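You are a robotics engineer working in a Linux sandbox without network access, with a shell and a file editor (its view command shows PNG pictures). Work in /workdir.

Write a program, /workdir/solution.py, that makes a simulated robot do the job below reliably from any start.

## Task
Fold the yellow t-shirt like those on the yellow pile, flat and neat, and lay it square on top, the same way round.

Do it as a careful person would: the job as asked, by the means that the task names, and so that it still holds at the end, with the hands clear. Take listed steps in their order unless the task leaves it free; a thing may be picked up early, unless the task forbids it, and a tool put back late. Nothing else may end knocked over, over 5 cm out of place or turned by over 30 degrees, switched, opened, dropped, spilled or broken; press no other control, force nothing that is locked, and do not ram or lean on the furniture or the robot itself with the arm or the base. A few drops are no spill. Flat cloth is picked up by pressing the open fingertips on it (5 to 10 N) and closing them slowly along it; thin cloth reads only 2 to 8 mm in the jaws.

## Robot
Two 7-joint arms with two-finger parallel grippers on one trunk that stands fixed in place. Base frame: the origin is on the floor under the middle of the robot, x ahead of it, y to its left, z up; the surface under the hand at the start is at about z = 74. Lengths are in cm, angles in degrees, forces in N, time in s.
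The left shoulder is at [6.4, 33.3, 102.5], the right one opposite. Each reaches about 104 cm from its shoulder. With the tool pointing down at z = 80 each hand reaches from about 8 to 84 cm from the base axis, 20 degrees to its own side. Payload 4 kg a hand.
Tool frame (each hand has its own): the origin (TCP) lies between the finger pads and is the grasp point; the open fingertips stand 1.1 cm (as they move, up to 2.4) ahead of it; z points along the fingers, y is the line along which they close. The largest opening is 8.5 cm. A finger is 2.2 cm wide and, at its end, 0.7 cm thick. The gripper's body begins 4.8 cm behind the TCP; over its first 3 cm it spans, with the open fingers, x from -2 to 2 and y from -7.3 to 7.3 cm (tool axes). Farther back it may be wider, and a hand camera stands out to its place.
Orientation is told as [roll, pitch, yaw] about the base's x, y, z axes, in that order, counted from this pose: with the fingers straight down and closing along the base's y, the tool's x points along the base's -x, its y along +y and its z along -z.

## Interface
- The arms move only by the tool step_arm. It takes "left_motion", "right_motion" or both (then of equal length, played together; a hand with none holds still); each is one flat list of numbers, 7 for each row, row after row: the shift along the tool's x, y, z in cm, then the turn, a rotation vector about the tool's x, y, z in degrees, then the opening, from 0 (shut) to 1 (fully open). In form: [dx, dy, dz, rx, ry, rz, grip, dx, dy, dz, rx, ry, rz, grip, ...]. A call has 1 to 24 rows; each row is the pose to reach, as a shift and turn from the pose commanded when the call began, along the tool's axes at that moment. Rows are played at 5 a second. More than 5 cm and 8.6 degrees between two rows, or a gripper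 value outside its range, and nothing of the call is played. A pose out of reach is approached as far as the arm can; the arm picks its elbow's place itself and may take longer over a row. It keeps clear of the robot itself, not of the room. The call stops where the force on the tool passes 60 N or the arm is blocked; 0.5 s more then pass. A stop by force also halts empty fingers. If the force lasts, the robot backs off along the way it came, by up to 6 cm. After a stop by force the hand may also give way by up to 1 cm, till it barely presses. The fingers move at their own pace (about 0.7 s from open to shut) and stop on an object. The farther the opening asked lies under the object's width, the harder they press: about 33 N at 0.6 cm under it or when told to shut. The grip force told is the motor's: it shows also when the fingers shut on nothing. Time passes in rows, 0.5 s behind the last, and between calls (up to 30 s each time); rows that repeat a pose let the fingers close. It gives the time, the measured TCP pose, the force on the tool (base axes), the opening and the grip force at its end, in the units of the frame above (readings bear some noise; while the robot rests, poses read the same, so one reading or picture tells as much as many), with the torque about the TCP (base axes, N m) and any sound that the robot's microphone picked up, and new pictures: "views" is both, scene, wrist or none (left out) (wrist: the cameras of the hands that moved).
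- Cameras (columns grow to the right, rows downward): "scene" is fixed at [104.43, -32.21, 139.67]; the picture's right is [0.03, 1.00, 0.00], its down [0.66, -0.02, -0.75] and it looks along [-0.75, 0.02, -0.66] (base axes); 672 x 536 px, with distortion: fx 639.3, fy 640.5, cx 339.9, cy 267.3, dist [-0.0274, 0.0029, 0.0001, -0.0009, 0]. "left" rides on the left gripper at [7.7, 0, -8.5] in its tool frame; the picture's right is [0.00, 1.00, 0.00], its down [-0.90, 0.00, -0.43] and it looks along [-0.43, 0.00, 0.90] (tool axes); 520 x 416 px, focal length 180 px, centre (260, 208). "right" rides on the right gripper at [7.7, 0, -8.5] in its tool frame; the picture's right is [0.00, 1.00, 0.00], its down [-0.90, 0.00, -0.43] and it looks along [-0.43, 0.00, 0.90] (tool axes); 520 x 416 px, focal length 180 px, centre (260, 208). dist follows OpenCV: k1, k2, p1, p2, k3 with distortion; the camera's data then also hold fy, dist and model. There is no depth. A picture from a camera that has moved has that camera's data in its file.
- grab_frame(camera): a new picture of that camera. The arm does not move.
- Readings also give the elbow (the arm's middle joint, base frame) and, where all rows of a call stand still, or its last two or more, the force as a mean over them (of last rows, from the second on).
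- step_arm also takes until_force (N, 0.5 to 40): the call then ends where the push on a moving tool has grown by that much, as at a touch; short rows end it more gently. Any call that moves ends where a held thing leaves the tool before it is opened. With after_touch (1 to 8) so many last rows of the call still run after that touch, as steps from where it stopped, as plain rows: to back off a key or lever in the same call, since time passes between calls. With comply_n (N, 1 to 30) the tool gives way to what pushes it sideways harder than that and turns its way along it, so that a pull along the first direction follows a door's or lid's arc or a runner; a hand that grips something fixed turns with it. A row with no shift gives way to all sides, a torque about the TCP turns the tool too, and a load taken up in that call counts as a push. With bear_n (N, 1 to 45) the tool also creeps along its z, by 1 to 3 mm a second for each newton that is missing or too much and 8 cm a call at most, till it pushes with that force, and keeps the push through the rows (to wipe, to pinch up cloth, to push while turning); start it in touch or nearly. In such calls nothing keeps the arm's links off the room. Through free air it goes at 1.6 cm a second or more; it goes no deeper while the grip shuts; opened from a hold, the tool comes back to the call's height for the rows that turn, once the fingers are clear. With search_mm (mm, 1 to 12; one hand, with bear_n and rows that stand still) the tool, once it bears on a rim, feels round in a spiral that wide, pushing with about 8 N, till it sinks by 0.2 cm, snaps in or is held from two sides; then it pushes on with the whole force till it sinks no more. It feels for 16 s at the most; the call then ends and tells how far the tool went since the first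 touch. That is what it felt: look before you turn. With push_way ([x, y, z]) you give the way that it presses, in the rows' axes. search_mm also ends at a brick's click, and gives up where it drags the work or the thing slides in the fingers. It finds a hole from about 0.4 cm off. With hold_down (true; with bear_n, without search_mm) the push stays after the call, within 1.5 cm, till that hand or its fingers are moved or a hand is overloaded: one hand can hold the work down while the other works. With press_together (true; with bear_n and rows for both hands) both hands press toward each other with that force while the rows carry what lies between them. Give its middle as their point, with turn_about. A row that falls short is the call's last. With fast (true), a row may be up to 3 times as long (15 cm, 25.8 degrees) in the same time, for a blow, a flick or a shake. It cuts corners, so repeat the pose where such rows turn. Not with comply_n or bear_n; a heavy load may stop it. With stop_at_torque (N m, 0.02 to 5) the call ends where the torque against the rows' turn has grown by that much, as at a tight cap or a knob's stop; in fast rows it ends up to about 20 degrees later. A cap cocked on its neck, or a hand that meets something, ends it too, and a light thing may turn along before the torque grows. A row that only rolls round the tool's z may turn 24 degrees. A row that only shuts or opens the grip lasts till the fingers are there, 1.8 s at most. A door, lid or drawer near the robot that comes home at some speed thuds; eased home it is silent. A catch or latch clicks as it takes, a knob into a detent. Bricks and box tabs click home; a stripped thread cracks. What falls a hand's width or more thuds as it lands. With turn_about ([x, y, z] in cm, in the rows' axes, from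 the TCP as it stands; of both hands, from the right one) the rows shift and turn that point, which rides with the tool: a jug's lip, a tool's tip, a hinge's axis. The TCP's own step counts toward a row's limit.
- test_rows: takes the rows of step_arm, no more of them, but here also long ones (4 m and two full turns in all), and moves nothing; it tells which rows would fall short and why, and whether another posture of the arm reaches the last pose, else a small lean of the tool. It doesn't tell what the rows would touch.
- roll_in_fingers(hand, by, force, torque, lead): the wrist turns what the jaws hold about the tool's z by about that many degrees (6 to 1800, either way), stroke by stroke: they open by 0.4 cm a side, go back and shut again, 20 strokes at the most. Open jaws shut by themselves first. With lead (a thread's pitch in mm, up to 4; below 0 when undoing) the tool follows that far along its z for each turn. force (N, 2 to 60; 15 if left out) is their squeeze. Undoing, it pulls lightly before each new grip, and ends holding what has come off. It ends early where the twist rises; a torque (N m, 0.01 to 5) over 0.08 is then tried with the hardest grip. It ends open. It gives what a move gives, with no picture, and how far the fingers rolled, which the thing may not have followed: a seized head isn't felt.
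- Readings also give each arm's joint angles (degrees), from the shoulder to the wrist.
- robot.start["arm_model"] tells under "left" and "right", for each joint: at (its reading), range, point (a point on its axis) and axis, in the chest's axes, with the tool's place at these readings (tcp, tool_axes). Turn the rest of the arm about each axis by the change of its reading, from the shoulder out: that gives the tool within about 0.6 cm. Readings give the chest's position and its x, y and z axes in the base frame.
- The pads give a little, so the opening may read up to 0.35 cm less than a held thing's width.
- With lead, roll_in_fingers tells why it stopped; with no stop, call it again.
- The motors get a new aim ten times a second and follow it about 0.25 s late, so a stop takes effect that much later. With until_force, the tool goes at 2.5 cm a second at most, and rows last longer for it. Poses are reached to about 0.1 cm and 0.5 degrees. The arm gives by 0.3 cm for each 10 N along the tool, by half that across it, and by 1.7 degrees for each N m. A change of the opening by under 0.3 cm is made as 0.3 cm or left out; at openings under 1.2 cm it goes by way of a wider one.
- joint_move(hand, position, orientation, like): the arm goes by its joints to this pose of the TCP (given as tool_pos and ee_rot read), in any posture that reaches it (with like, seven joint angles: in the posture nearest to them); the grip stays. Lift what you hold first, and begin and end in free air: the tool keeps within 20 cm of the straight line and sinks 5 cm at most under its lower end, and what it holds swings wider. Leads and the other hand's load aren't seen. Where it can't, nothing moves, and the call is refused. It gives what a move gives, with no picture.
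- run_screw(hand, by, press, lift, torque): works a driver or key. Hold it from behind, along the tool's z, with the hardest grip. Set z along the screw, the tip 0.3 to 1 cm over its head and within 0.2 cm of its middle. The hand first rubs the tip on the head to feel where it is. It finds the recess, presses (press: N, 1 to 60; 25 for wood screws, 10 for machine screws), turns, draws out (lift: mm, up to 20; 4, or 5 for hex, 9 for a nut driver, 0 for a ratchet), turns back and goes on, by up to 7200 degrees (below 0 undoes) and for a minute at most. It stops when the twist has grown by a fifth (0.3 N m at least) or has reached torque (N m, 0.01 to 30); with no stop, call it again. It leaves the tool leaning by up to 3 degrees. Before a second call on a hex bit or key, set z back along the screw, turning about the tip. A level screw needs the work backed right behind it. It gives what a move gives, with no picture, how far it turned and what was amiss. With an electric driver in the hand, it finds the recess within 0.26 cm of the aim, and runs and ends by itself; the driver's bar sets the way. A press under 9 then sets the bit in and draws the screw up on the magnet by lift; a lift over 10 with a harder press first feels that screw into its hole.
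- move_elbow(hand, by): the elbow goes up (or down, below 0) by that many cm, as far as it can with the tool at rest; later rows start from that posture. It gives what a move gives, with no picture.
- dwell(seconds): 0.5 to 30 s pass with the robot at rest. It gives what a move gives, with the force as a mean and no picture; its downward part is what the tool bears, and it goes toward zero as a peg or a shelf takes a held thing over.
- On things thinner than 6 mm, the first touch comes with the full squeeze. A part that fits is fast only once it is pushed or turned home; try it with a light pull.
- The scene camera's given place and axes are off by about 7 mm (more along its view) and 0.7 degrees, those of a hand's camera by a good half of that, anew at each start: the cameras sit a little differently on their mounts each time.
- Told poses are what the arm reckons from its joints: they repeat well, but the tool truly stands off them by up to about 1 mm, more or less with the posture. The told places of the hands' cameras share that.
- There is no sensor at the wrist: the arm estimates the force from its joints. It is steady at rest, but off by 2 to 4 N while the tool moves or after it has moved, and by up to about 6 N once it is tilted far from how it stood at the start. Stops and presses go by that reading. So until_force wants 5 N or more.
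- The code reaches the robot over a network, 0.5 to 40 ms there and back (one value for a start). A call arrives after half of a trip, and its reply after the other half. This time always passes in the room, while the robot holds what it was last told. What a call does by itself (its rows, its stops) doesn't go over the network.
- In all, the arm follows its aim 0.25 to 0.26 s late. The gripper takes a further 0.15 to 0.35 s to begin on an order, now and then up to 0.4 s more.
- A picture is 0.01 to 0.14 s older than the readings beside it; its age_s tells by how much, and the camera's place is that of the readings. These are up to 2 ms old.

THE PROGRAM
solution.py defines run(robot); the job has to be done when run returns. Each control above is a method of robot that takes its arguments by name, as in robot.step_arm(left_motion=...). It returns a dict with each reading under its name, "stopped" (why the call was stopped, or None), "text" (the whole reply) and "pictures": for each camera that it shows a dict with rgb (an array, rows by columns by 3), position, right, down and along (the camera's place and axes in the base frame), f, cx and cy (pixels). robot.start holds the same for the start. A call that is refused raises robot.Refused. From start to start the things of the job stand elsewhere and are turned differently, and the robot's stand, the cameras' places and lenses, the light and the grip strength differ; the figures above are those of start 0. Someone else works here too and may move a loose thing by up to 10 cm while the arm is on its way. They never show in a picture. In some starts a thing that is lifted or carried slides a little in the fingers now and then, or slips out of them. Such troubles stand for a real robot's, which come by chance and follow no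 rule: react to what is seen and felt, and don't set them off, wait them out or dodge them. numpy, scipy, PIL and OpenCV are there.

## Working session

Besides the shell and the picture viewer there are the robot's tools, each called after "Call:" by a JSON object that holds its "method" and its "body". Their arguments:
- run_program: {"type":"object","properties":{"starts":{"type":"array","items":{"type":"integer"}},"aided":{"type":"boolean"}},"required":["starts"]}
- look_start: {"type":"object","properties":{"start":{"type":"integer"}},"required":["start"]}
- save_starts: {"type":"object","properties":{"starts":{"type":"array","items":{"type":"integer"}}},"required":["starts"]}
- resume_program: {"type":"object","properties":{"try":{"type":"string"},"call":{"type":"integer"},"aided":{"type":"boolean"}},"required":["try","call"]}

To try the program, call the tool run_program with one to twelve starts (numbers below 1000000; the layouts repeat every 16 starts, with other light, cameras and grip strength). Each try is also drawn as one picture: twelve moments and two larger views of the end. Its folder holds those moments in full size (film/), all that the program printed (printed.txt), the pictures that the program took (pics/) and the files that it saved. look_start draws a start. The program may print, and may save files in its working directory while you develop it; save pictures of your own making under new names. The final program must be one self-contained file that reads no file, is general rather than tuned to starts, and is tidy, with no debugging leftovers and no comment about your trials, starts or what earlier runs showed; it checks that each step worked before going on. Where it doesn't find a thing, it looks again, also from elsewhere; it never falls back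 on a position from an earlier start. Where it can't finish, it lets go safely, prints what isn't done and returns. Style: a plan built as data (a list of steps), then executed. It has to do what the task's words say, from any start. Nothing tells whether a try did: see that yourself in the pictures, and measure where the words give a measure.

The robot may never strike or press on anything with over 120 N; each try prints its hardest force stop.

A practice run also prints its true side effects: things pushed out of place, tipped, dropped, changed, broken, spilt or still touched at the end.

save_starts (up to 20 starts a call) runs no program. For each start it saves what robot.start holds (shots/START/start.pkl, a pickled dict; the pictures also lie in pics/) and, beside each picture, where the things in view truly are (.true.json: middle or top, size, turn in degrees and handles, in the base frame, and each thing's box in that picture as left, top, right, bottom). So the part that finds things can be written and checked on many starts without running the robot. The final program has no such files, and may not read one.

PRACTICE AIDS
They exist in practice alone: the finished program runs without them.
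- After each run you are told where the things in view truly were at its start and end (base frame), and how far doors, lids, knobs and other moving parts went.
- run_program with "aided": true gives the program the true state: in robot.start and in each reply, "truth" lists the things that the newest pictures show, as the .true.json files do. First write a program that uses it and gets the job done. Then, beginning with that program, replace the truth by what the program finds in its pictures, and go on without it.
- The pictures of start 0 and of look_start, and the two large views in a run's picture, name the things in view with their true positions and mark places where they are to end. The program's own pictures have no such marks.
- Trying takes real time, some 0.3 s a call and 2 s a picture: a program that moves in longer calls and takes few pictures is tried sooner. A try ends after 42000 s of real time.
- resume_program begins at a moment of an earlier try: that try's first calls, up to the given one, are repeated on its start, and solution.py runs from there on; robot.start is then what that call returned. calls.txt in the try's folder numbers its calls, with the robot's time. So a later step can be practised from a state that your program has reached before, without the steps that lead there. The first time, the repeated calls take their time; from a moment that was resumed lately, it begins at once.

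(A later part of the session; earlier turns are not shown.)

```bash
cd /workdir; cat dev/c_see.py
```

```text
# ---------------------------------------------------------------- pictures

def project(shot, points):
    """Pixels of points in a picture; far outside it for those that cannot be in it."""
    d = np.asarray(points, float) - np.array(shot["position"])
    depth = d @ shot["along"]
    depth = np.where(depth > 1, depth, np.nan)
    x, y = d @ shot["right"] / depth, d @ shot["down"] / depth
    if "dist" in shot:
        k1, k2, p1, p2, k3 = shot["dist"]
        r = x * x + y * y
        k = np.where(r < 1, 1 + k1 * r + k2 * r ** 2 + k3 * r ** 3, np.nan)
        x, y = x * k + 2 * p1 * x * y + p2 * (r + 2 * x * x), y * k + p1 * (r + 2 * y * y) + 2 * p2 * x * y
    pixels = np.stack([shot["f"] * x + shot["cx"], shot.get("fy", shot["f"]) * y + shot["cy"]], -1)
    return np.nan_to_num(pixels, nan=-99.0).clip(-9999, 9999).astype(np.float32)


def sample(shot, points, image):
    pixels = project(shot, points)
    return cv2.remap(image, pixels[..., 0], pixels[..., 1], cv2.INTER_LINEAR)


def sample_mask(shot, points, mask):
    return sample(shot, points, mask.astype(np.uint8) * 255) > 127


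def channels(shot):
    return cv2.GaussianBlur(shot["rgb"].astype(np.float32), (0, 0), 0.7).transpose(2, 0, 1)


def is_table(shot):
    r, g, b = channels(shot)
    tint = (g - r) / (g + 1)
    green = (g > 1.01 * b) & (b > 0.88 * r)
    sure = green & (tint > 0.08) & (g > 60)
    if not sure.any():
        return sure
    return green & (tint > 0.45 * np.median(tint[sure])) & (g > 0.55 * np.median(g[sure]))


def is_dyed(shot):
    """Pixels of the shirts' strong yellow; in dim light the print's brown passes too."""
    r, g, b = channels(shot)
    return opened((r > 0.97 * g) & (r - b > 0.45 * r) & (r > 30), 1)


def is_print(shot):
    r, g, b = channels(shot)
    dyed, redness, depth = is_dyed(shot), (r - g) / (np.abs(r - b) + 1), (r - b) / (r + 1)
    if not dyed.any():
        return dyed
    return opened(grown(dyed, 20) & (depth > 0.64 * np.median(depth[dyed])) & (redness > np.percentile(redness[dyed], 30) + 0.13), 1)


def is_cloth(shot):
    """Dyed pixels with their blurred rim and the pale spot inside the print."""
    r, g, b = channels(shot)
    brown = is_print(shot)
    dyed = is_dyed(shot) | brown
    return dyed | grown(dyed, 1) & (r - b > 0.3 * r) | grown(brown, 12) & (r > g) & (r - b > 0.1 * r) & (r > 110)


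def disc(radius):
    return cv2.getStructuringElement(cv2.MORPH_ELLIPSE, (2 * radius + 1, 2 * radius + 1))


def opened(mask, radius):
    return cv2.morphologyEx(mask.astype(np.uint8), cv2.MORPH_OPEN, disc(radius)) > 0


def grown(mask, radius):
    return cv2.dilate(mask.astype(np.uint8), disc(radius)) > 0


def outline(mask):
    """Cells (row, column) round the largest patch of a mask."""
    return max(cv2.findContours(mask.astype(np.uint8), cv2.RETR_EXTERNAL, cv2.CHAIN_APPROX_NONE)[0],
               key=cv2.contourArea)[:, 0, ::-1]


def filled(cells, shape):
    return cv2.fillPoly(np.zeros(shape, np.uint8), [np.ascontiguousarray(cells[:, ::-1], np.int32)], 1) > 0


def largest(mask):
    """The largest patch, with its holes filled."""
    return filled(outline(mask), mask.shape) if mask.any() else mask


def hull(mask):
    return filled(cv2.convexHull(np.argwhere(mask).astype(np.int32))[:, 0], mask.shape)


class Grid:
    """Square cells on the table's plane, from the corner `low` to the corner `high`."""

    def __init__(self, low, high, cell):
        self.low, self.cell = np.array(low, float), cell
        self.xy = np.stack(np.meshgrid(*(np.arange(a, b, cell) for a, b in zip(low, high)), indexing="ij"), -1)

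    def read(self, values, xy):
        cells = np.moveaxis((xy - self.low) / self.cell, -1, 0)
        return map_coordinates(values, cells.reshape(2, -1), float, 1, "nearest").reshape(cells.shape[1:])

    def depth(self, mask):
        """Distance to the mask's edge: positive inside it, negative outside."""
        inside, outside = (cv2.distanceTransform(m.astype(np.uint8), cv2.DIST_L2, 5) for m in (mask, ~mask))
        return (inside - outside + 0.5 - mask) * self.cell


ROOM = Grid((0, -150), (160, 110), 0.5)


def table_seen(shots):
    return opened(np.any([sample_mask(s, above(ROOM.xy, 0), is_table(s)) for s in shots], 0), 2)


def front_edge(top):
    """The table's near edge: the direction into the table, and its distance from the base."""
    rim = ROOM.xy[tuple(outline(top).T)]
    best = (0,)
    for into in way(np.arange(-80, 80, 0.5)):
        far = rim @ into
        near = np.percentile(far, 3) + 0.5
        best = max(best, ((np.abs(far - near) < 0.8).sum(), into, near), key=lambda b: b[0])
    return best[1:]


# ---------------------------------------------------------------- garments seen from above

BODY, LENGTH, NECK = 16.0, 44.2, 5.3            # the shirt: half its width, its length, half its collar
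PRINT, EARS = 26.3, 31.1                        # from the hem to the print's middle and to its top
CREASE = 0.045                                  # shading that marks a wrinkle
PATTERN = Grid((-40, -18), (40, 62), 0.5)
HALF_SHIRT = np.array([(BODY, 0), (BODY, 27), (20.5, 26), (24.5, 33.5), (13, 40), (NECK, LENGTH), (2.5, LENGTH - 1.2)])
SILHOUETTE = PATTERN.depth(filled((np.r_[HALF_SHIRT, HALF_SHIRT[::-1] * (-1, 1)] - PATTERN.low) / PATTERN.cell, PATTERN.xy.shape[:2]))


def both_sides(*strokes):
    """Points along strokes (start, end, count) and along their mirror images, as x and y."""
    half = np.concatenate([np.linspace(*stroke) for stroke in strokes])
    return np.concatenate([half, half * (-1, 1)]).T


def flat_shape():
    """The outline of the spread shirt, without its sleeves."""
    return both_sides(((1, 0), (13, 0), 3), ((BODY, 3), (BODY, 13), 3), ((BODY, 17), (BODY, 23), 4),
                      ((13, 40), (NECK, LENGTH - 0.4), 4), ((3, LENGTH - 1.2), (1, LENGTH - 1.4), 2))


def folded_shape(width, length):
    """The outline of the shirt with its sides folded in, from the collar down to this length."""
    return both_sides(((1, 0), (width / 2 - 2, 0), 4), ((width / 2, 2), (width / 2, length - 4), 8),
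                      ((7.5, length - 1.7), (NECK - 0.5, length - 0.2), 3), ((3, length - 0.9), (1, length - 1.1), 2))


class View:
    """The cloth round a place as a picture shows it, mapped onto the level at which it lies."""

    def __init__(self, shot, centre, height, radius, allowed):
        self.grid = Grid(centre - radius, centre + radius, 0.25)
        level = above(self.grid.xy, height)
        allowed, self.brown = allowed(level), sample_mask(shot, level, is_print(shot))
        yellow = largest(opened(sample_mask(shot, level, is_dyed(shot)) & ~self.brown & allowed, 1))
        if self.area(yellow) < 15:
            raise Setback("no cloth is in view")
        self.mask = largest(opened(sample_mask(shot, level, is_cloth(shot)) & allowed & grown(hull(yellow), 3), 1))
        self.print = largest(opened(self.brown & self.mask, 2))
        self.print = hull(self.print) if self.print.any() else self.print
        self.light = np.log(sample(shot, level, channels(shot)[1]) + 5)
        self.depth = cv2.GaussianBlur(self.grid.depth(self.mask), (0, 0), 1.2)
        self.points, self.rim = self.grid.xy[self.mask], self.grid.xy[tuple(outline(self.mask).T)]
        self.centre = self.points.mean(0)
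        self.face_up = self.area(self.print) > 15
        self.emblem = self.grid.xy[self.print].mean(0) if self.face_up else self.centre
        self.image = sample(shot, level, shot['rgb'])  #dev

    def area(self, mask):
        return mask.sum() * self.grid.cell ** 2

    def fit(self, shape, frame, size=(), most=np.inf):
        """The frame and size with which a shape lies on the cloth's edge, and how far the cloth passes its points."""
        def misfit(values):
            return np.minimum(self.grid.read(self.depth, Frame(values[:2], way(values[2])).at(*shape(*values[3:]))), most)

        found = least_squares(misfit, [*frame.origin, angle(frame.up), *size], loss="soft_l1", f_scale=0.5, max_nfev=40)
        return Frame(found.x[:2], way(found.x[2])), found.x[3:], found.fun

    def fit_spread(self, expected):
        """Frame and misfits of a shirt that lies more or less open, turned any way; its collar is expected that way."""
        window, best = Grid((-34, -34), (35, 35), 1).xy, (-np.inf,)
        for up in way(np.arange(0, 360, 7.5)):
            x, y = Frame(-up * LENGTH / 2, up).own(window)
            weights = (np.clip(PATTERN.read(SILHOUETTE, np.stack([x, y], -1)), -4, 2) / 2,
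                       3 * np.clip(7 - np.hypot(x, y - PRINT), 0, 4) / 4, 12 * np.clip(4 - np.hypot(x, y - PRINT + 3), 0, 3) / 3)
            score = sum(cv2.filter2D(mask[::4, ::4].astype(np.float32), -1, weight, borderType=cv2.BORDER_CONSTANT)
                        for mask, weight in zip((self.mask, self.print, self.print & ~self.brown), weights)) + 15 * up @ expected
            middle = self.grid.xy[::4, ::4].reshape(-1, 2)[score.argmax()]
            best = max(best, (score.max(), Frame(middle - up * LENGTH / 2, up)), key=lambda b: b[0])
        frame, _, misfit = self.fit(flat_shape, best[1], most=3)
        return frame, misfit

    def fit_folded(self):
        """Frame, size and a measure of misfit of a folded shirt that shows its print."""
        if not self.face_up:
            raise Setback("no folded shirt shows its print")
        fits = []
        for up in way(np.arange(0, 360, 45)):
            frame, size, misfit = self.fit(folded_shape, Frame(self.emblem - 5 * up, up), (0.6 * 2 * BODY, LENGTH / 2))
            fits.append((frame, size, np.abs(misfit).mean() + apart(frame.at(0, 5), self.emblem) / 5))
        return min(fits, key=lambda fit: fit[2])

    def wrinkles(self, frame, width, low, high):
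        """The share of a patch of plain cloth that is shaded by wrinkles."""
        x, y = frame.own(self.grid.xy)
        plain = ((self.depth > 1.2) & ~grown(self.print, 5)).astype(np.float32)
        fine, broad = (cv2.GaussianBlur(self.light * plain, (0, 0), s) / (cv2.GaussianBlur(plain, (0, 0), s) + 1e-6)
                       for s in (2, 8))
        patch = (plain > 0) & (np.abs(x) < width / 2) & (y > low) & (y < high)
        return (np.abs(fine - broad) > CREASE)[patch].mean() if patch.any() else 1.0

    def grip(self, scores):
        """The point of the rim that scores best, and the direction from there into the cloth."""
        point = self.rim[np.argmax(scores)]
        return point, unit(self.points[apart(self.points, point) < 4].mean(0) - point)

    def sharpness(self):
        """For each point of the rim, how little cloth lies round it."""
        share = cv2.filter2D(self.mask.astype(np.float32), -1, disc(12) / disc(12).sum())
        return 1 - self.grid.read(share, self.rim)

    def extent(self, xy, direction):
        """How far the cloth reaches from a point along a direction."""
        across, along = Frame(xy, direction).own(self.rim)
        near = np.abs(across) < max(0.5, np.abs(across).min() + 0.2)
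        return along[near].max()

    def draw(self, name, frame, shape=None, marks=()):  #dev
        im = self.image[..., ::-1].copy(); px = lambda p: tuple(int(v) for v in ((p - self.grid.low) * 4)[::-1])  #dev
        for p in self.rim[::3]: im[px(p)[::-1]] = (255, 0, 0)  #dev
        if shape is not None:  #dev
            for p in frame.at(*shape): cv2.circle(im, px(p), 1, (0, 0, 255), -1)  #dev
        for p in marks: cv2.circle(im, px(p), 3, (255, 0, 255), 1)  #dev
        X, Y = np.meshgrid(np.arange(-32, 32, 0.2), np.arange(54, -10, -0.2))  #dev
        c = ((frame.at(X, Y) - self.grid.low) * 4).astype(np.float32)  #dev
        cv2.imwrite(name + '.png', cv2.remap(im, c[..., 1], c[..., 0], cv2.INTER_LINEAR))  #dev
```

```bash
cd /workdir; sed -n 1,400p dev/d_job.py
```

```text
# ---------------------------------------------------------------- the table and what stands on it

CORNERS = np.array([(-1, -1), (1, -1), (1, 1), (-1, 1)])
HELD = 0.08                                     # the least opening that means cloth in the jaws
ROUNDING = np.array([0.45, 0.6])                # rounded edges make a pile look this much smaller on each side
PARKED = 2.0                                    # how near to its goal the pile is pushed


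class Bench(Arms):
    """Looks at the table, and keeps track of its free room and of the pile."""

    def __init__(self, robot):
        super().__init__(robot)
        self.shots = [robot.start["pictures"][hand] for hand in HANDS]
        self.into = self.edge = self.inside = self.room = None
        self.pile = self.home = self.half = self.top = None
        self.overlap = np.zeros(2)              # how far a shirt laid on the pile shifts the middle of its outline
        self.misses = 0

    def aside(self):
        """A shift of the viewpoint that changes with every fruitless look."""
        return way(137 * self.misses) * min(6 * self.misses, 14)

    def rest_pose(self, hand):
        heading = angle(self.into) + (20 if hand == "left" else -15)
        return above(SHOULDER[hand][:2] + 52 * way(heading), 32), tool(heading, 12), FULL_OPEN

    def look(self, place, height, hand="right"):
        """A hand's picture from over a place; the other hand, if it is empty, keeps out of it."""
        goals, idle = {hand: view_pose(hand, place, height)}, other(hand)
        if self.opening[idle] > 0 and apart(self.tip(idle), self.rest_pose(idle)[0]) > 3:
            goals[idle] = self.rest_pose(idle)
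        self.travel(goals)
        return self.picture(hand)

    def map_table(self):
        green = table_seen(self.shots)
        cloth = np.any([sample_mask(shot, above(ROOM.xy, 0), is_cloth(shot)) for shot in self.shots], 0)
        self.inside = np.minimum(ROOM.depth(hull(largest(green))), ROOM.xy @ self.into - self.edge)
        self.room = ROOM.depth(~opened((self.inside > 1.5) & ~green & ~grown(cloth, 4), 3))
        cv2.imwrite('map.png', np.dstack([np.clip(self.room * 20, 0, 255), np.clip(self.inside * 20, 0, 255), cloth * 255]).astype(np.uint8))  #dev

    def survey(self):
        seen = table_seen(self.shots[:2])
        if seen.sum() * ROOM.cell ** 2 < 300:
            self.go({hand: view_pose(hand, SHOULDER[hand][:2] + (50, 0) + self.aside(), 55) for hand in HANDS})
            self.shots[:2] = [self.picture(hand) for hand in HANDS]
            raise Setback("the table is not in view")
        self.into, near = front_edge(largest(seen))
        self.edge = near + 1.2                  # the table's green front face makes its edge look nearer
        goals = {}
        for hand, x, y, height in (("left", -18, 25, 46), ("right", -20, 29, 54)):
            foot = SHOULDER[hand][:2] + self.into * (self.edge - SHOULDER[hand][:2] @ self.into)
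            goals[hand] = view_pose(hand, Frame(foot, self.into).at(x, y) + self.aside(), height)
        self.go({hand: self.unwinding(hand, goals[hand]) for hand in HANDS}, goals, fast=True)
        self.shots += [self.picture(hand) for hand in HANDS]
        self.straighten(HANDS)
        self.map_table()

    def back_off(self, shift):
        with suppress(Setback):                 # losing touch may end this move early
            self.go({"right": (self.tip("right") + shift,), "rows": 2})

    def pile_gap(self, xy, pile=None):
        """Distance from the pile, whose shirts do not lie quite flush."""
        x, y = (pile or self.pile).own(xy)
        return np.maximum(np.abs(x) - self.half[0] - 0.5, np.abs(y - 0.6) - self.half[1] - 0.6)

    def free(self, xy):
        return np.minimum(ROOM.read(self.room, xy), self.pile_gap(xy))

    def shirt_view(self, shot, place, radius=42, height=0.4):
        """The cloth on the table, without the pile."""
        eye = np.array(shot["position"])

        def allowed(level):
            sights = [eye + (level - eye) * (TABLE_Z + z - eye[2]) / (level[..., 2:] - eye[2])
                      for z in np.linspace(0, self.top, 4)]
            return (ROOM.read(self.inside, level[..., :2]) > -2) & (self.pile_gap(np.array(sights)[..., :2]) > 0.5).all(0)

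        return View(shot, place, height, radius, allowed)

    def pile_view(self, shot, place, height):
        return View(shot, place, height, 22, lambda level: apart(level[..., :2], place) < 21)

    def find_pile(self):
        """Knows the pile by its print and outline, and feels how high it is."""
        fits, level = [], 5
        for shot in self.shots[-2:]:
            brown = sample_mask(shot, above(ROOM.xy, level), is_print(shot)) & (self.inside > 0)
            count, patches = cv2.connectedComponents(opened(brown, 2).astype(np.uint8))
            for patch in range(1, count):
                with suppress(Setback):
                    fits.append(self.pile_view(shot, ROOM.xy[patches == patch].mean(0), level).fit_folded())
        frame, size, misfit = min(fits, key=lambda fit: fit[2], default=(None, None, np.inf))
        log('   pile candidates', [(r1(f[0].origin), r1(f[1]), round(f[2], 2)) for f in fits])  #dev
        if misfit > 2.5:
            self.misses += 1
            raise Setback("no pile is in view")
        middle = frame.at(0, size[1] / 2)
        self.travel({"right": (above(middle, 17), tool(bearing("right", middle)), 3), "left": self.rest_pose("left")})
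        self.go({"right": (above(middle, 11),)})
        touched = self.go({"right": (above(middle, 1),), "step": 0.5}, until_force=6)
        self.top = self.tip("right")[2] - TABLE_Z
        self.go({"right": (self.tip("right") + 5 * UP,)})
        if not touched or self.top > 10:
            raise Setback("the pile's top was not felt")
        self.half = None
        self.measure_pile(Frame(middle, frame.up))
        self.home = self.pile

    def measure_pile(self, expected):
        """Finds the pile's middle and axes near the expected ones; the first time, also its size."""
        for attempt in range(3):
            place = expected.origin + 5 * attempt * way(120 * attempt)
            shot = self.look(place, self.top + 34 + 5 * attempt)
            with suppress(Setback):
                view = self.pile_view(shot, place, self.top - 1)
                if self.half is None:
                    frame, size, misfit = view.fit_folded()
                else:
                    size = 2 * (self.half - ROUNDING)
                    frame, _, misfit = view.fit(lambda: folded_shape(*size), Frame(expected.at(0, -self.half[1]), expected.up), most=4)
                    misfit = np.median(np.abs(misfit))
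                view.draw(f'v{self.calls:03d}_pile', frame, folded_shape(*size))  #dev
                if misfit < 1.5:
                    self.half = size / 2 + ROUNDING
                    self.pile = Frame(frame.at(*((0, size[1] / 2 + 0.45) - self.overlap)), frame.up)
                    log(f'[{self.calls}] t={self.state["clock"]} pile', r1(self.pile.origin), round(angle(frame.up), 1), 'expected', r1(expected.origin), 'size', r1(size), 'misfit', round(misfit, 2), 'top', round(self.top, 2), 'truth', [(t['centre'], wrap(t['yaw'] + 90)) for k, t in self.truths.items() if k != 'shirt'])  #dev
                    return shot
        raise Setback("the pile is not where it was expected")

    def pushing_side(self, centre, stroke):
        """The normal of the face that a stroke pushes on, and the point beside it where the fingers go down."""
        axis = int(abs(stroke @ self.pile.up) > abs(stroke @ self.pile.right))
        ahead = (self.pile.right, self.pile.up)[axis]
        ahead = ahead * np.sign(stroke @ ahead)
        return ahead, centre - ahead * (self.half[axis] + 3.3)

    def first_stroke(self, goal, room):
        """A push along one of the pile's axes, aslant only as far as friction allows, in the roomier order."""
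        x, y = self.pile.own(goal)

        def cost(centre, end):
            if apart(centre, end) < PARKED:
                return 0
            start = self.pushing_side(centre, end - centre)[1]
            corners = Frame(end, self.pile.up).at(*(CORNERS * self.half).T)
            return (5 + over(11 - ROOM.read(room, start)) ** 2 / 8 + over(27 - apart(start, SHOULDER["right"][:2])) ** 2 / 8
                    + (over(2 - ROOM.read(room, corners)) ** 2 + over(-4 - ROOM.read(self.inside, corners)) ** 2).sum())

        stops = [self.pile.at(np.clip(x, -abs(y) / 5, abs(y) / 5), y), self.pile.at(x, np.clip(y, -abs(x) / 5, abs(x) / 5))]
        least = min(3, max(apart(stop, self.pile.origin) for stop in stops))
        stops = [stop for stop in stops if apart(stop, self.pile.origin) >= least]
        return min(stops, key=lambda stop: cost(self.pile.origin, stop) + cost(stop, goal)) - self.pile.origin

    @staticmethod
    def pushing_pose(place, ahead, backward):
        """Both fingertips stand at the lowest shirt; close to the shoulder the hand rolls aside, and one pushes."""
        choices = tool(angle(ahead), 10, np.array(sorted(range(-40, 41, 5), key=abs)))
        axes = choices[np.argmin(over(strain("right", above(place, 1.3), choices[..., 2]) + 0.3))]
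        if backward or abs(axes[2, 1]) < 0.2:
            return above(place, 1.3), tool(angle(-ahead)) if backward else axes, 4.5
        return above(place + 1.6 * np.sign(axes[2, 1]) * axes[:2, 1], 0.5 + sag(axes)), axes, 2.5

    def push_pile(self, stroke):
        """Slides the pile with the fingertips on its lowest shirt."""
        ahead, start = self.pushing_side(self.pile.origin, stroke)
        backward = abs(wrap(angle(ahead) - bearing("right", start))) > 125
        for extra in (0, 2.5):
            tip, axes, opening = self.pushing_pose(start - extra * ahead, ahead, backward)
            log('   push', r1(self.pile.own(self.pile.origin + stroke)), 'from', r1(start), 'roll', round(np.degrees(np.arcsin(axes[2, 1]))), 'lean', round(np.degrees(np.arcsin(axes[2, 0]))))  #dev
            self.travel({"right": (above(tip[:2], self.top + 13), axes, opening)})
            self.go({"right": (above(tip[:2], self.top + 3), axes)})
            self.go({"right": (tip, axes), "step": 0.5}, until_force=8)
            raised = self.tip("right")[2] - tip[2]
            if raised < 0.7:
                break
        else:
            raise Setback("there is no room for the fingers beside the pile")
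        poses = [self.pushing_pose(start + 2.5 * ahead + share * stroke, ahead, backward) for share in (0, 0.3, 0.6, 1)]
        blocked = self.go(*[{"right": (tip + raised * UP, *rest), "step": 0.5} for tip, *rest in poses], until_force=20)
        self.show(f'pushed, blocked {blocked}'); self.picture('scene')  #dev
        reached = self.tip("right")
        self.back_off(np.r_[-2 * ahead, 1])
        self.measure_pile(Frame(self.pile.origin + stroke + (reached - poses[-1][0])[:2], self.pile.up))
        if blocked:
            raise Setback("the pile does not slide")

    def move_pile(self, goal, shirt=None, near=PARKED):
        """Slides the pile to a place, keeping clear of the shirt in a view."""
        room = self.room if shirt is None else np.minimum(self.room, 4 - shirt.grid.read(shirt.depth, ROOM.xy))
        for _ in range(6):
            if apart(self.pile.origin, goal) < near:
                return
            self.push_pile(self.first_stroke(goal, room))
        raise Setback("the pile does not go where it is pushed")

    def return_pile(self):
        self.move_pile(self.home.origin, near=3)
        if abs(wrap(angle(self.pile.up) - angle(self.home.up))) > 25:
            print("The pile stands turned against how it stood.")


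# ---------------------------------------------------------------- handling cloth

@dataclass
class Grip:
    """A place to pinch, and the direction from the cloth's edge inward."""
    place: np.ndarray
    inward: np.ndarray
    headings: tuple = ()                        # where the hand may face; if given, only the outer finger gathers
    opening: float = 3.2
    least: float = 0.17                         # the opening that means a good hold


def facing(direction):
    """The headings of a hand whose jaws close across this direction."""
    return angle(direction), angle(-direction)


def ramp(drop, drag):
    """The way (distance from its end, height) along which cloth that hangs down by `drop` is laid and dragged."""
    return [(drop + drag, drop + 3), (drop - 3, drop - 4)]


class Hands(Bench):
    """Pinches, lays and lets go of cloth."""

    def holding(self):
        return [hand for hand in HANDS if self.opening[hand] == 0 and HELD <= self.width(hand) < 1.5]

    def check_hold(self, hands):
        if not set(hands) <= set(self.holding()):
            raise Setback("the cloth has slipped from the fingers")

    def press_and_shut(self, low, shifts, clear, press):
        self.go({hand: (low[hand] + clear * UP,) for hand in low})
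        before = {hand: self.push(hand) for hand in low}
        self.go({"step": 0.5, **{hand: (low[hand] - 0.9 * UP,) for hand in low}}, until_force=6)

        def deeper(hand, least):
            return self.tip(hand) - UP * np.clip((press - self.push(hand) + before[hand]) / 18, least, 0.5)

        touch = {h: (round(float(self.tip(h)[2] - low[h][2]), 2), self.push(h)) for h in low}  #dev
        self.go({hand: (deeper(hand, 0.15) - 0.2 * abs(self.axes(hand)[2, 0]) * UP,) for hand in low})
        mid = {h: self.push(h) for h in low}  #dev
        deep = {hand: deeper(hand, 0) for hand in low}
        self.go({hand: (deep[hand],) for hand in low},
                {"rows": 3, **{hand: (deep[hand] + shifts[hand], None, 1.5) for hand in low}},
                {hand: (None, None, 0) for hand in low}, {hand: (deep[hand] + shifts[hand] + 2.5 * UP,) for hand in low})
        for h in low: log(f'   pinch {h} at {r1(low[h])} head {wrap(heading_of(self.axes(h))):.0f} lean {np.degrees(np.arcsin(self.axes(h)[2,0])):.0f} shift {np.linalg.norm(shifts[h]):.1f} touch {touch[h]} F {before[h]} {mid[h]} width {self.width(h)} t={self.state["clock"]}')  #dev

    def pinch(self, grips, rest=0.35, clear=1.0):
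        """Pinches cloth that lies `rest` high and lifts it a little."""
        axes = self.stances({hand: above(grip.place, rest) for hand, grip in grips.items()},
                            {hand: grip.headings or [bearing(hand, grip.place)] for hand, grip in grips.items()}, PINCHING)
        shifts = {hand: axes[hand][:, 1] * (axes[hand][:2, 1] @ grip.inward) * bool(grip.headings) * grip.opening / 2
                  for hand, grip in grips.items()}
        for attempt in range(3):
            low = {hand: above(grip.place + 0.7 * attempt * grip.inward, rest) + heel(axes[hand]) for hand, grip in grips.items()}
            if attempt == 0:
                self.travel({hand: (low[hand] + (clear + 1 + sag(axes[hand])) * UP - 6 * axes[hand][:, 2], axes[hand], grip.opening)
                             for hand, grip in grips.items()})
            else:
                self.go({hand: (low[hand] + clear * UP,) for hand in low},
                        {hand: (None, None, grip.opening) for hand, grip in grips.items()})
            self.press_and_shut(low, shifts, clear, 8 + attempt)
            grips = {hand: grip for hand, grip in grips.items() if self.width(hand) < (grip.least if attempt < 2 else HELD)}
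            if not grips:
                return
        raise Setback("the fingers found no hold")

    def tauten(self, more):
        """Draws the hands apart, by `more` at most, until the cloth between them pulls; gives the span to keep."""
        left, right = (self.tip(hand)[:2] for hand in HANDS)
        self.go({hand: (above(self.tip(hand)[:2], 11),) for hand in HANDS})
        out = unit(right - left) * np.clip(49 - apart(left, right), 1, more) / 2
        taut = self.go({"step": 0.35, "left": (above(left - out, 11),), "right": (above(right + out, 11),)}, until_force=6)
        log(f'   tauten {apart(left, right):.1f} -> {apart(self.tip("left"), self.tip("right")):.1f} taut {taut} F {self.state["left_force"]} {self.state["right_force"]} w {self.width("left")} {self.width("right")}')  #dev
        self.check_hold(HANDS)
        return apart(self.tip("left"), self.tip("right")) - 0.7 * taut

    def lay(self, ends, trail, path, rest, manner, support=0.0, pace=3.5):
        """Hangs what both hands hold at the start of a path (see ramp) and lays it down along that,
        so that it trails from the hands, which come to `ends`, in the direction `trail`."""
        left, right = (self.tip(hand) for hand in HANDS)
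        line = ends["right"] - ends["left"]
        turn = wrap(angle(line) - angle(right - left))
        low = self.stances({hand: above(ends[hand], support + rest) for hand in HANDS},
                           {hand: [heading_of(self.axes(hand)) + turn] for hand in HANDS}, manner)
        descent, high = [], low
        for back, height in [(0, rest), (3, rest + 2)] + path[::-1]:
            tips = {hand: above(ends[hand] + trail * back, support + height + sag(low[hand]) * (height < 8)) for hand in HANDS}
            if height > 8:
                high = self.stances(tips, {hand: [heading_of(low[hand])] for hand in HANDS}, ALOFT, high)
            descent.insert(0, {"step": pace if back else pace / 2, **{hand: (tips[hand], high[hand]) for hand in HANDS}})
        start, goal, ascent = (left + right) / 2, (tips["left"] + tips["right"]) / 2, []
        for rise, share, step in ((0.45, 0.2, 4.5), (0.95, 0.55, 4.5), (1, 1, pace + 1)):
            centre = start + (goal - start) * (share, share, rise)
            span = np.interp(rise, (0, 1), (apart(left[:2], right[:2]), np.linalg.norm(line)))
            half = np.r_[way(angle(line) - turn * (1 - share)) * span / 2, 0]
            ascent.append({"step": step, **{hand: (centre + sign * half, between(self.axes(hand), high[hand], share))
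                                            for hand, sign in zip(HANDS, (-1, 1))}})
        for legs in filter(None, (ascent + [{"rows": round(11 / pace)}], descent[1:-3], descent[-3:])):
            self.go(*legs)
            self.check_hold(HANDS)
            if support: self.picture('scene'); self.picture('left'); self.picture('right'); self.show('zigzag')  #dev
        self.show(f'laid, turn {turn:.0f}')  #dev

    def let_go(self, strokes, opening=3.2):
        """Opens, the finger on the cloth's side staying where it is, smooths the pinched edge by a stroke, and rises."""
        jaws = {hand: self.axes(hand)[:, 1] * (1, 1, 0) for hand in strokes}
        wide = {hand: self.tip(hand) + jaws[hand] * (jaws[hand][:2] @ unit(strokes[hand])) * opening / 2 for hand in strokes}
        ends = {hand: wide[hand] + np.r_[strokes[hand], 0.1] for hand in strokes}
        self.go({hand: (None, None, 1.4) for hand in strokes}, {"rows": 2, **{hand: (wide[hand], None, opening) for hand in strokes}},
                {"step": 1.5, **{hand: (ends[hand],) for hand in strokes}},
                {hand: (ends[hand] + 4 * UP - 3 * self.axes(hand)[:, 2],) for hand in strokes})


# ---------------------------------------------------------------- the job

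HALF = 22.2                                     # from the hem to the cross fold
LINE = -7.5                                     # the halved shirt is carried along this line
ZIGZAG = [(-3, 34), (15.6, 15.5), (8, 10)]      # the way (see ramp) along which it is laid on the pile
PATS = [(6.3, -5), (6.3, 4.5), (-6.3, 4.5), (-6.3, -5)]

# Parts of the shirt: how far from the hem they are held, and what hangs lowest from them.
LEVEL = {"hem": 3.5, "shoulder": 39.0, "sleeve": 35.0}
TAIL = {"hem": "sleeve", "waist": "sleeve", "sleeve": "hem", "shoulder": "hem", "neck": "hem", None: "hem"}

# Where the hands work on the shirt, in its axes: the left hand, the right hand, their height.
FLAT_STATIONS = [((-8.5, 36), (-2, -3), 0), ((-12, 34), (-13, 6), 0), ((-14, 3), (14, 3), 0), ((-14, 52), (14, 52), 44),
                 ((-13, 39), (13, 39), 0), ((-13, -9), (13, -9), 42), ((-14.5, HALF), (14.5, HALF), 0)]
DIAGONAL_STATIONS = [((23, 0), (-23, 0), 0), ((23, 34), (-23, 34), 30)]
HALVED_STATIONS = [((-14.5, HALF), (14.5, HALF), 0), ((-14.5, 48), (14.5, 48), 25),
                   ((LINE, HALF + 2), (LINE, 41), 0), ((LINE, HALF + 2), (LINE, 41), 20)]
PILE_STATIONS = [((LINE, -9.5), (LINE, 7), 7.5), ((9, -9.5), (9, 7), 23)]

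# Points of the shirt's right half, and the free room that the cloth or a hand needs there.
FLAT_ROOM = [(0, 0, 3), (BODY, 0, 3), (BODY, 15, 3), (22.5, 33, 1.5), (12, 42, 3), (0, LENGTH, 3), (4, 15, 3), (7, 29, 3),
             (14, 2, 7.5), (13, 39, 7.5), (10, 50, 0), (10, -6, 0)]
DIAGONAL_ROOM = [(23, 0, 8), (0, 0, 3), (0, 14, 3), (20, 14, 2), (10, 27, 6), (0, 28, 5)]
HALVED_ROOM = [(0, HALF, 3), (14.5, HALF, 7.5), (22.5, 33, 1), (8, 33, 3), (BODY, LENGTH, 3), (7, LENGTH, 7.5), (12, 49, 0)]


def cramping(frames, needs, room, most=np.inf):
    """A cost for shirts in these frames lacking the free room that they need."""
    return sum(over(min(need, most) - room(frames.at(sign * x, y))) ** 2 / 4 for x, y, need in needs for sign in (-1, 1))


def reaching(frames, stations):
    """A cost for the arms reaching the stations in these frames."""
    return sum(effort(hand, frames.at(*at), height) for *ats, height in stations for hand, at in zip(HANDS, ats))


class Job(Hands):
    """The steps of the plan."""

    def __init__(self, robot):
        super().__init__(robot)
        self.place = self.spot = self.parking = self.waiting = None
        self.shirt = self.view = self.edges = None
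        self.parts = {}                         # what part of the shirt each hand took last
        self.lead = None, "neck"                # where to pick the shirt up (None: by its sharpest tip), and what part that is
        self.aligned = False                    # whether it last hung with its side seams at its edges
        self.stacked = False                    # whether it may lie on the pile

    def rank(self, frames, stations, needs, cost, count):
        """The best frames to work in and their costs, by reach, by the room on the table and between the arms."""
        cost = (cost + reaching(frames, stations) / 3 + cramping(frames, needs, lambda xy: ROOM.read(self.room, xy))
                + 2 * cramping(frames, needs, lambda xy: ROOM.read(self.inside, xy), 3))
        best = np.argsort(cost)[:count]
        frames = Frame(frames.origin[best], frames.up[best])
        return frames, cost[best] + sum(crowding(frames.at(*left), frames.at(*right), height) for left, right, height in stations) / 3

    def best_frame(self, frames, stations, needs, cost):
        frames, cost = self.rank(frames, stations, needs, cost + cramping(frames, needs, self.pile_gap), 200)
        log(f'   best frame cost {cost.min():.1f}')  #dev
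        return Frame(frames.origin[np.argmin(cost)], frames.up[np.argmin(cost)])

    def frames(self, y, turns):
        """Frames with the point (0, y) anywhere on the table's near part, their collars turned so far from straight in."""
        points = ROOM.xy[::4, ::4][(self.inside[::4, ::4] > 2) & (self.room[::4, ::4] > 3)]
        points = points[apart(points, SHOULDER["left"][:2]) < 110]
        ups = np.tile(way(angle(self.into) + turns), (len(points), 1))
        return Frame(np.repeat(points, len(turns), 0) - y * ups, ups)

    def parkings(self):
        """Places for the pile where both hands reach over it, and their costs."""
        centres = ROOM.xy[::3, ::3][self.inside[::3, ::3] > 8]
        centres = np.r_[[self.pile.origin], centres[apart(centres, self.pile.origin) < 45]]
        pile, (x, y) = Frame(centres, self.pile.up), self.pile.own(centres)
        corners = np.array([pile.at(*corner) for corner in CORNERS * self.half])
        cost = (reaching(pile, PILE_STATIONS) + over(26 - apart(pile.at(0, -self.half[1] - 3.3), SHOULDER["right"][:2])) ** 2 / 12
                + over(14 - ROOM.read(self.inside, centres)) ** 2 / 6 + (over(3 - ROOM.read(self.room, corners)) ** 2).sum(0)
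                + np.hypot(x, y) / 15 + 1.5 * (np.hypot(x, y) > 0) + (np.minimum(np.abs(x), np.abs(y)) > np.hypot(x, y) / 5))
        best = np.argsort(cost)[:200]
```

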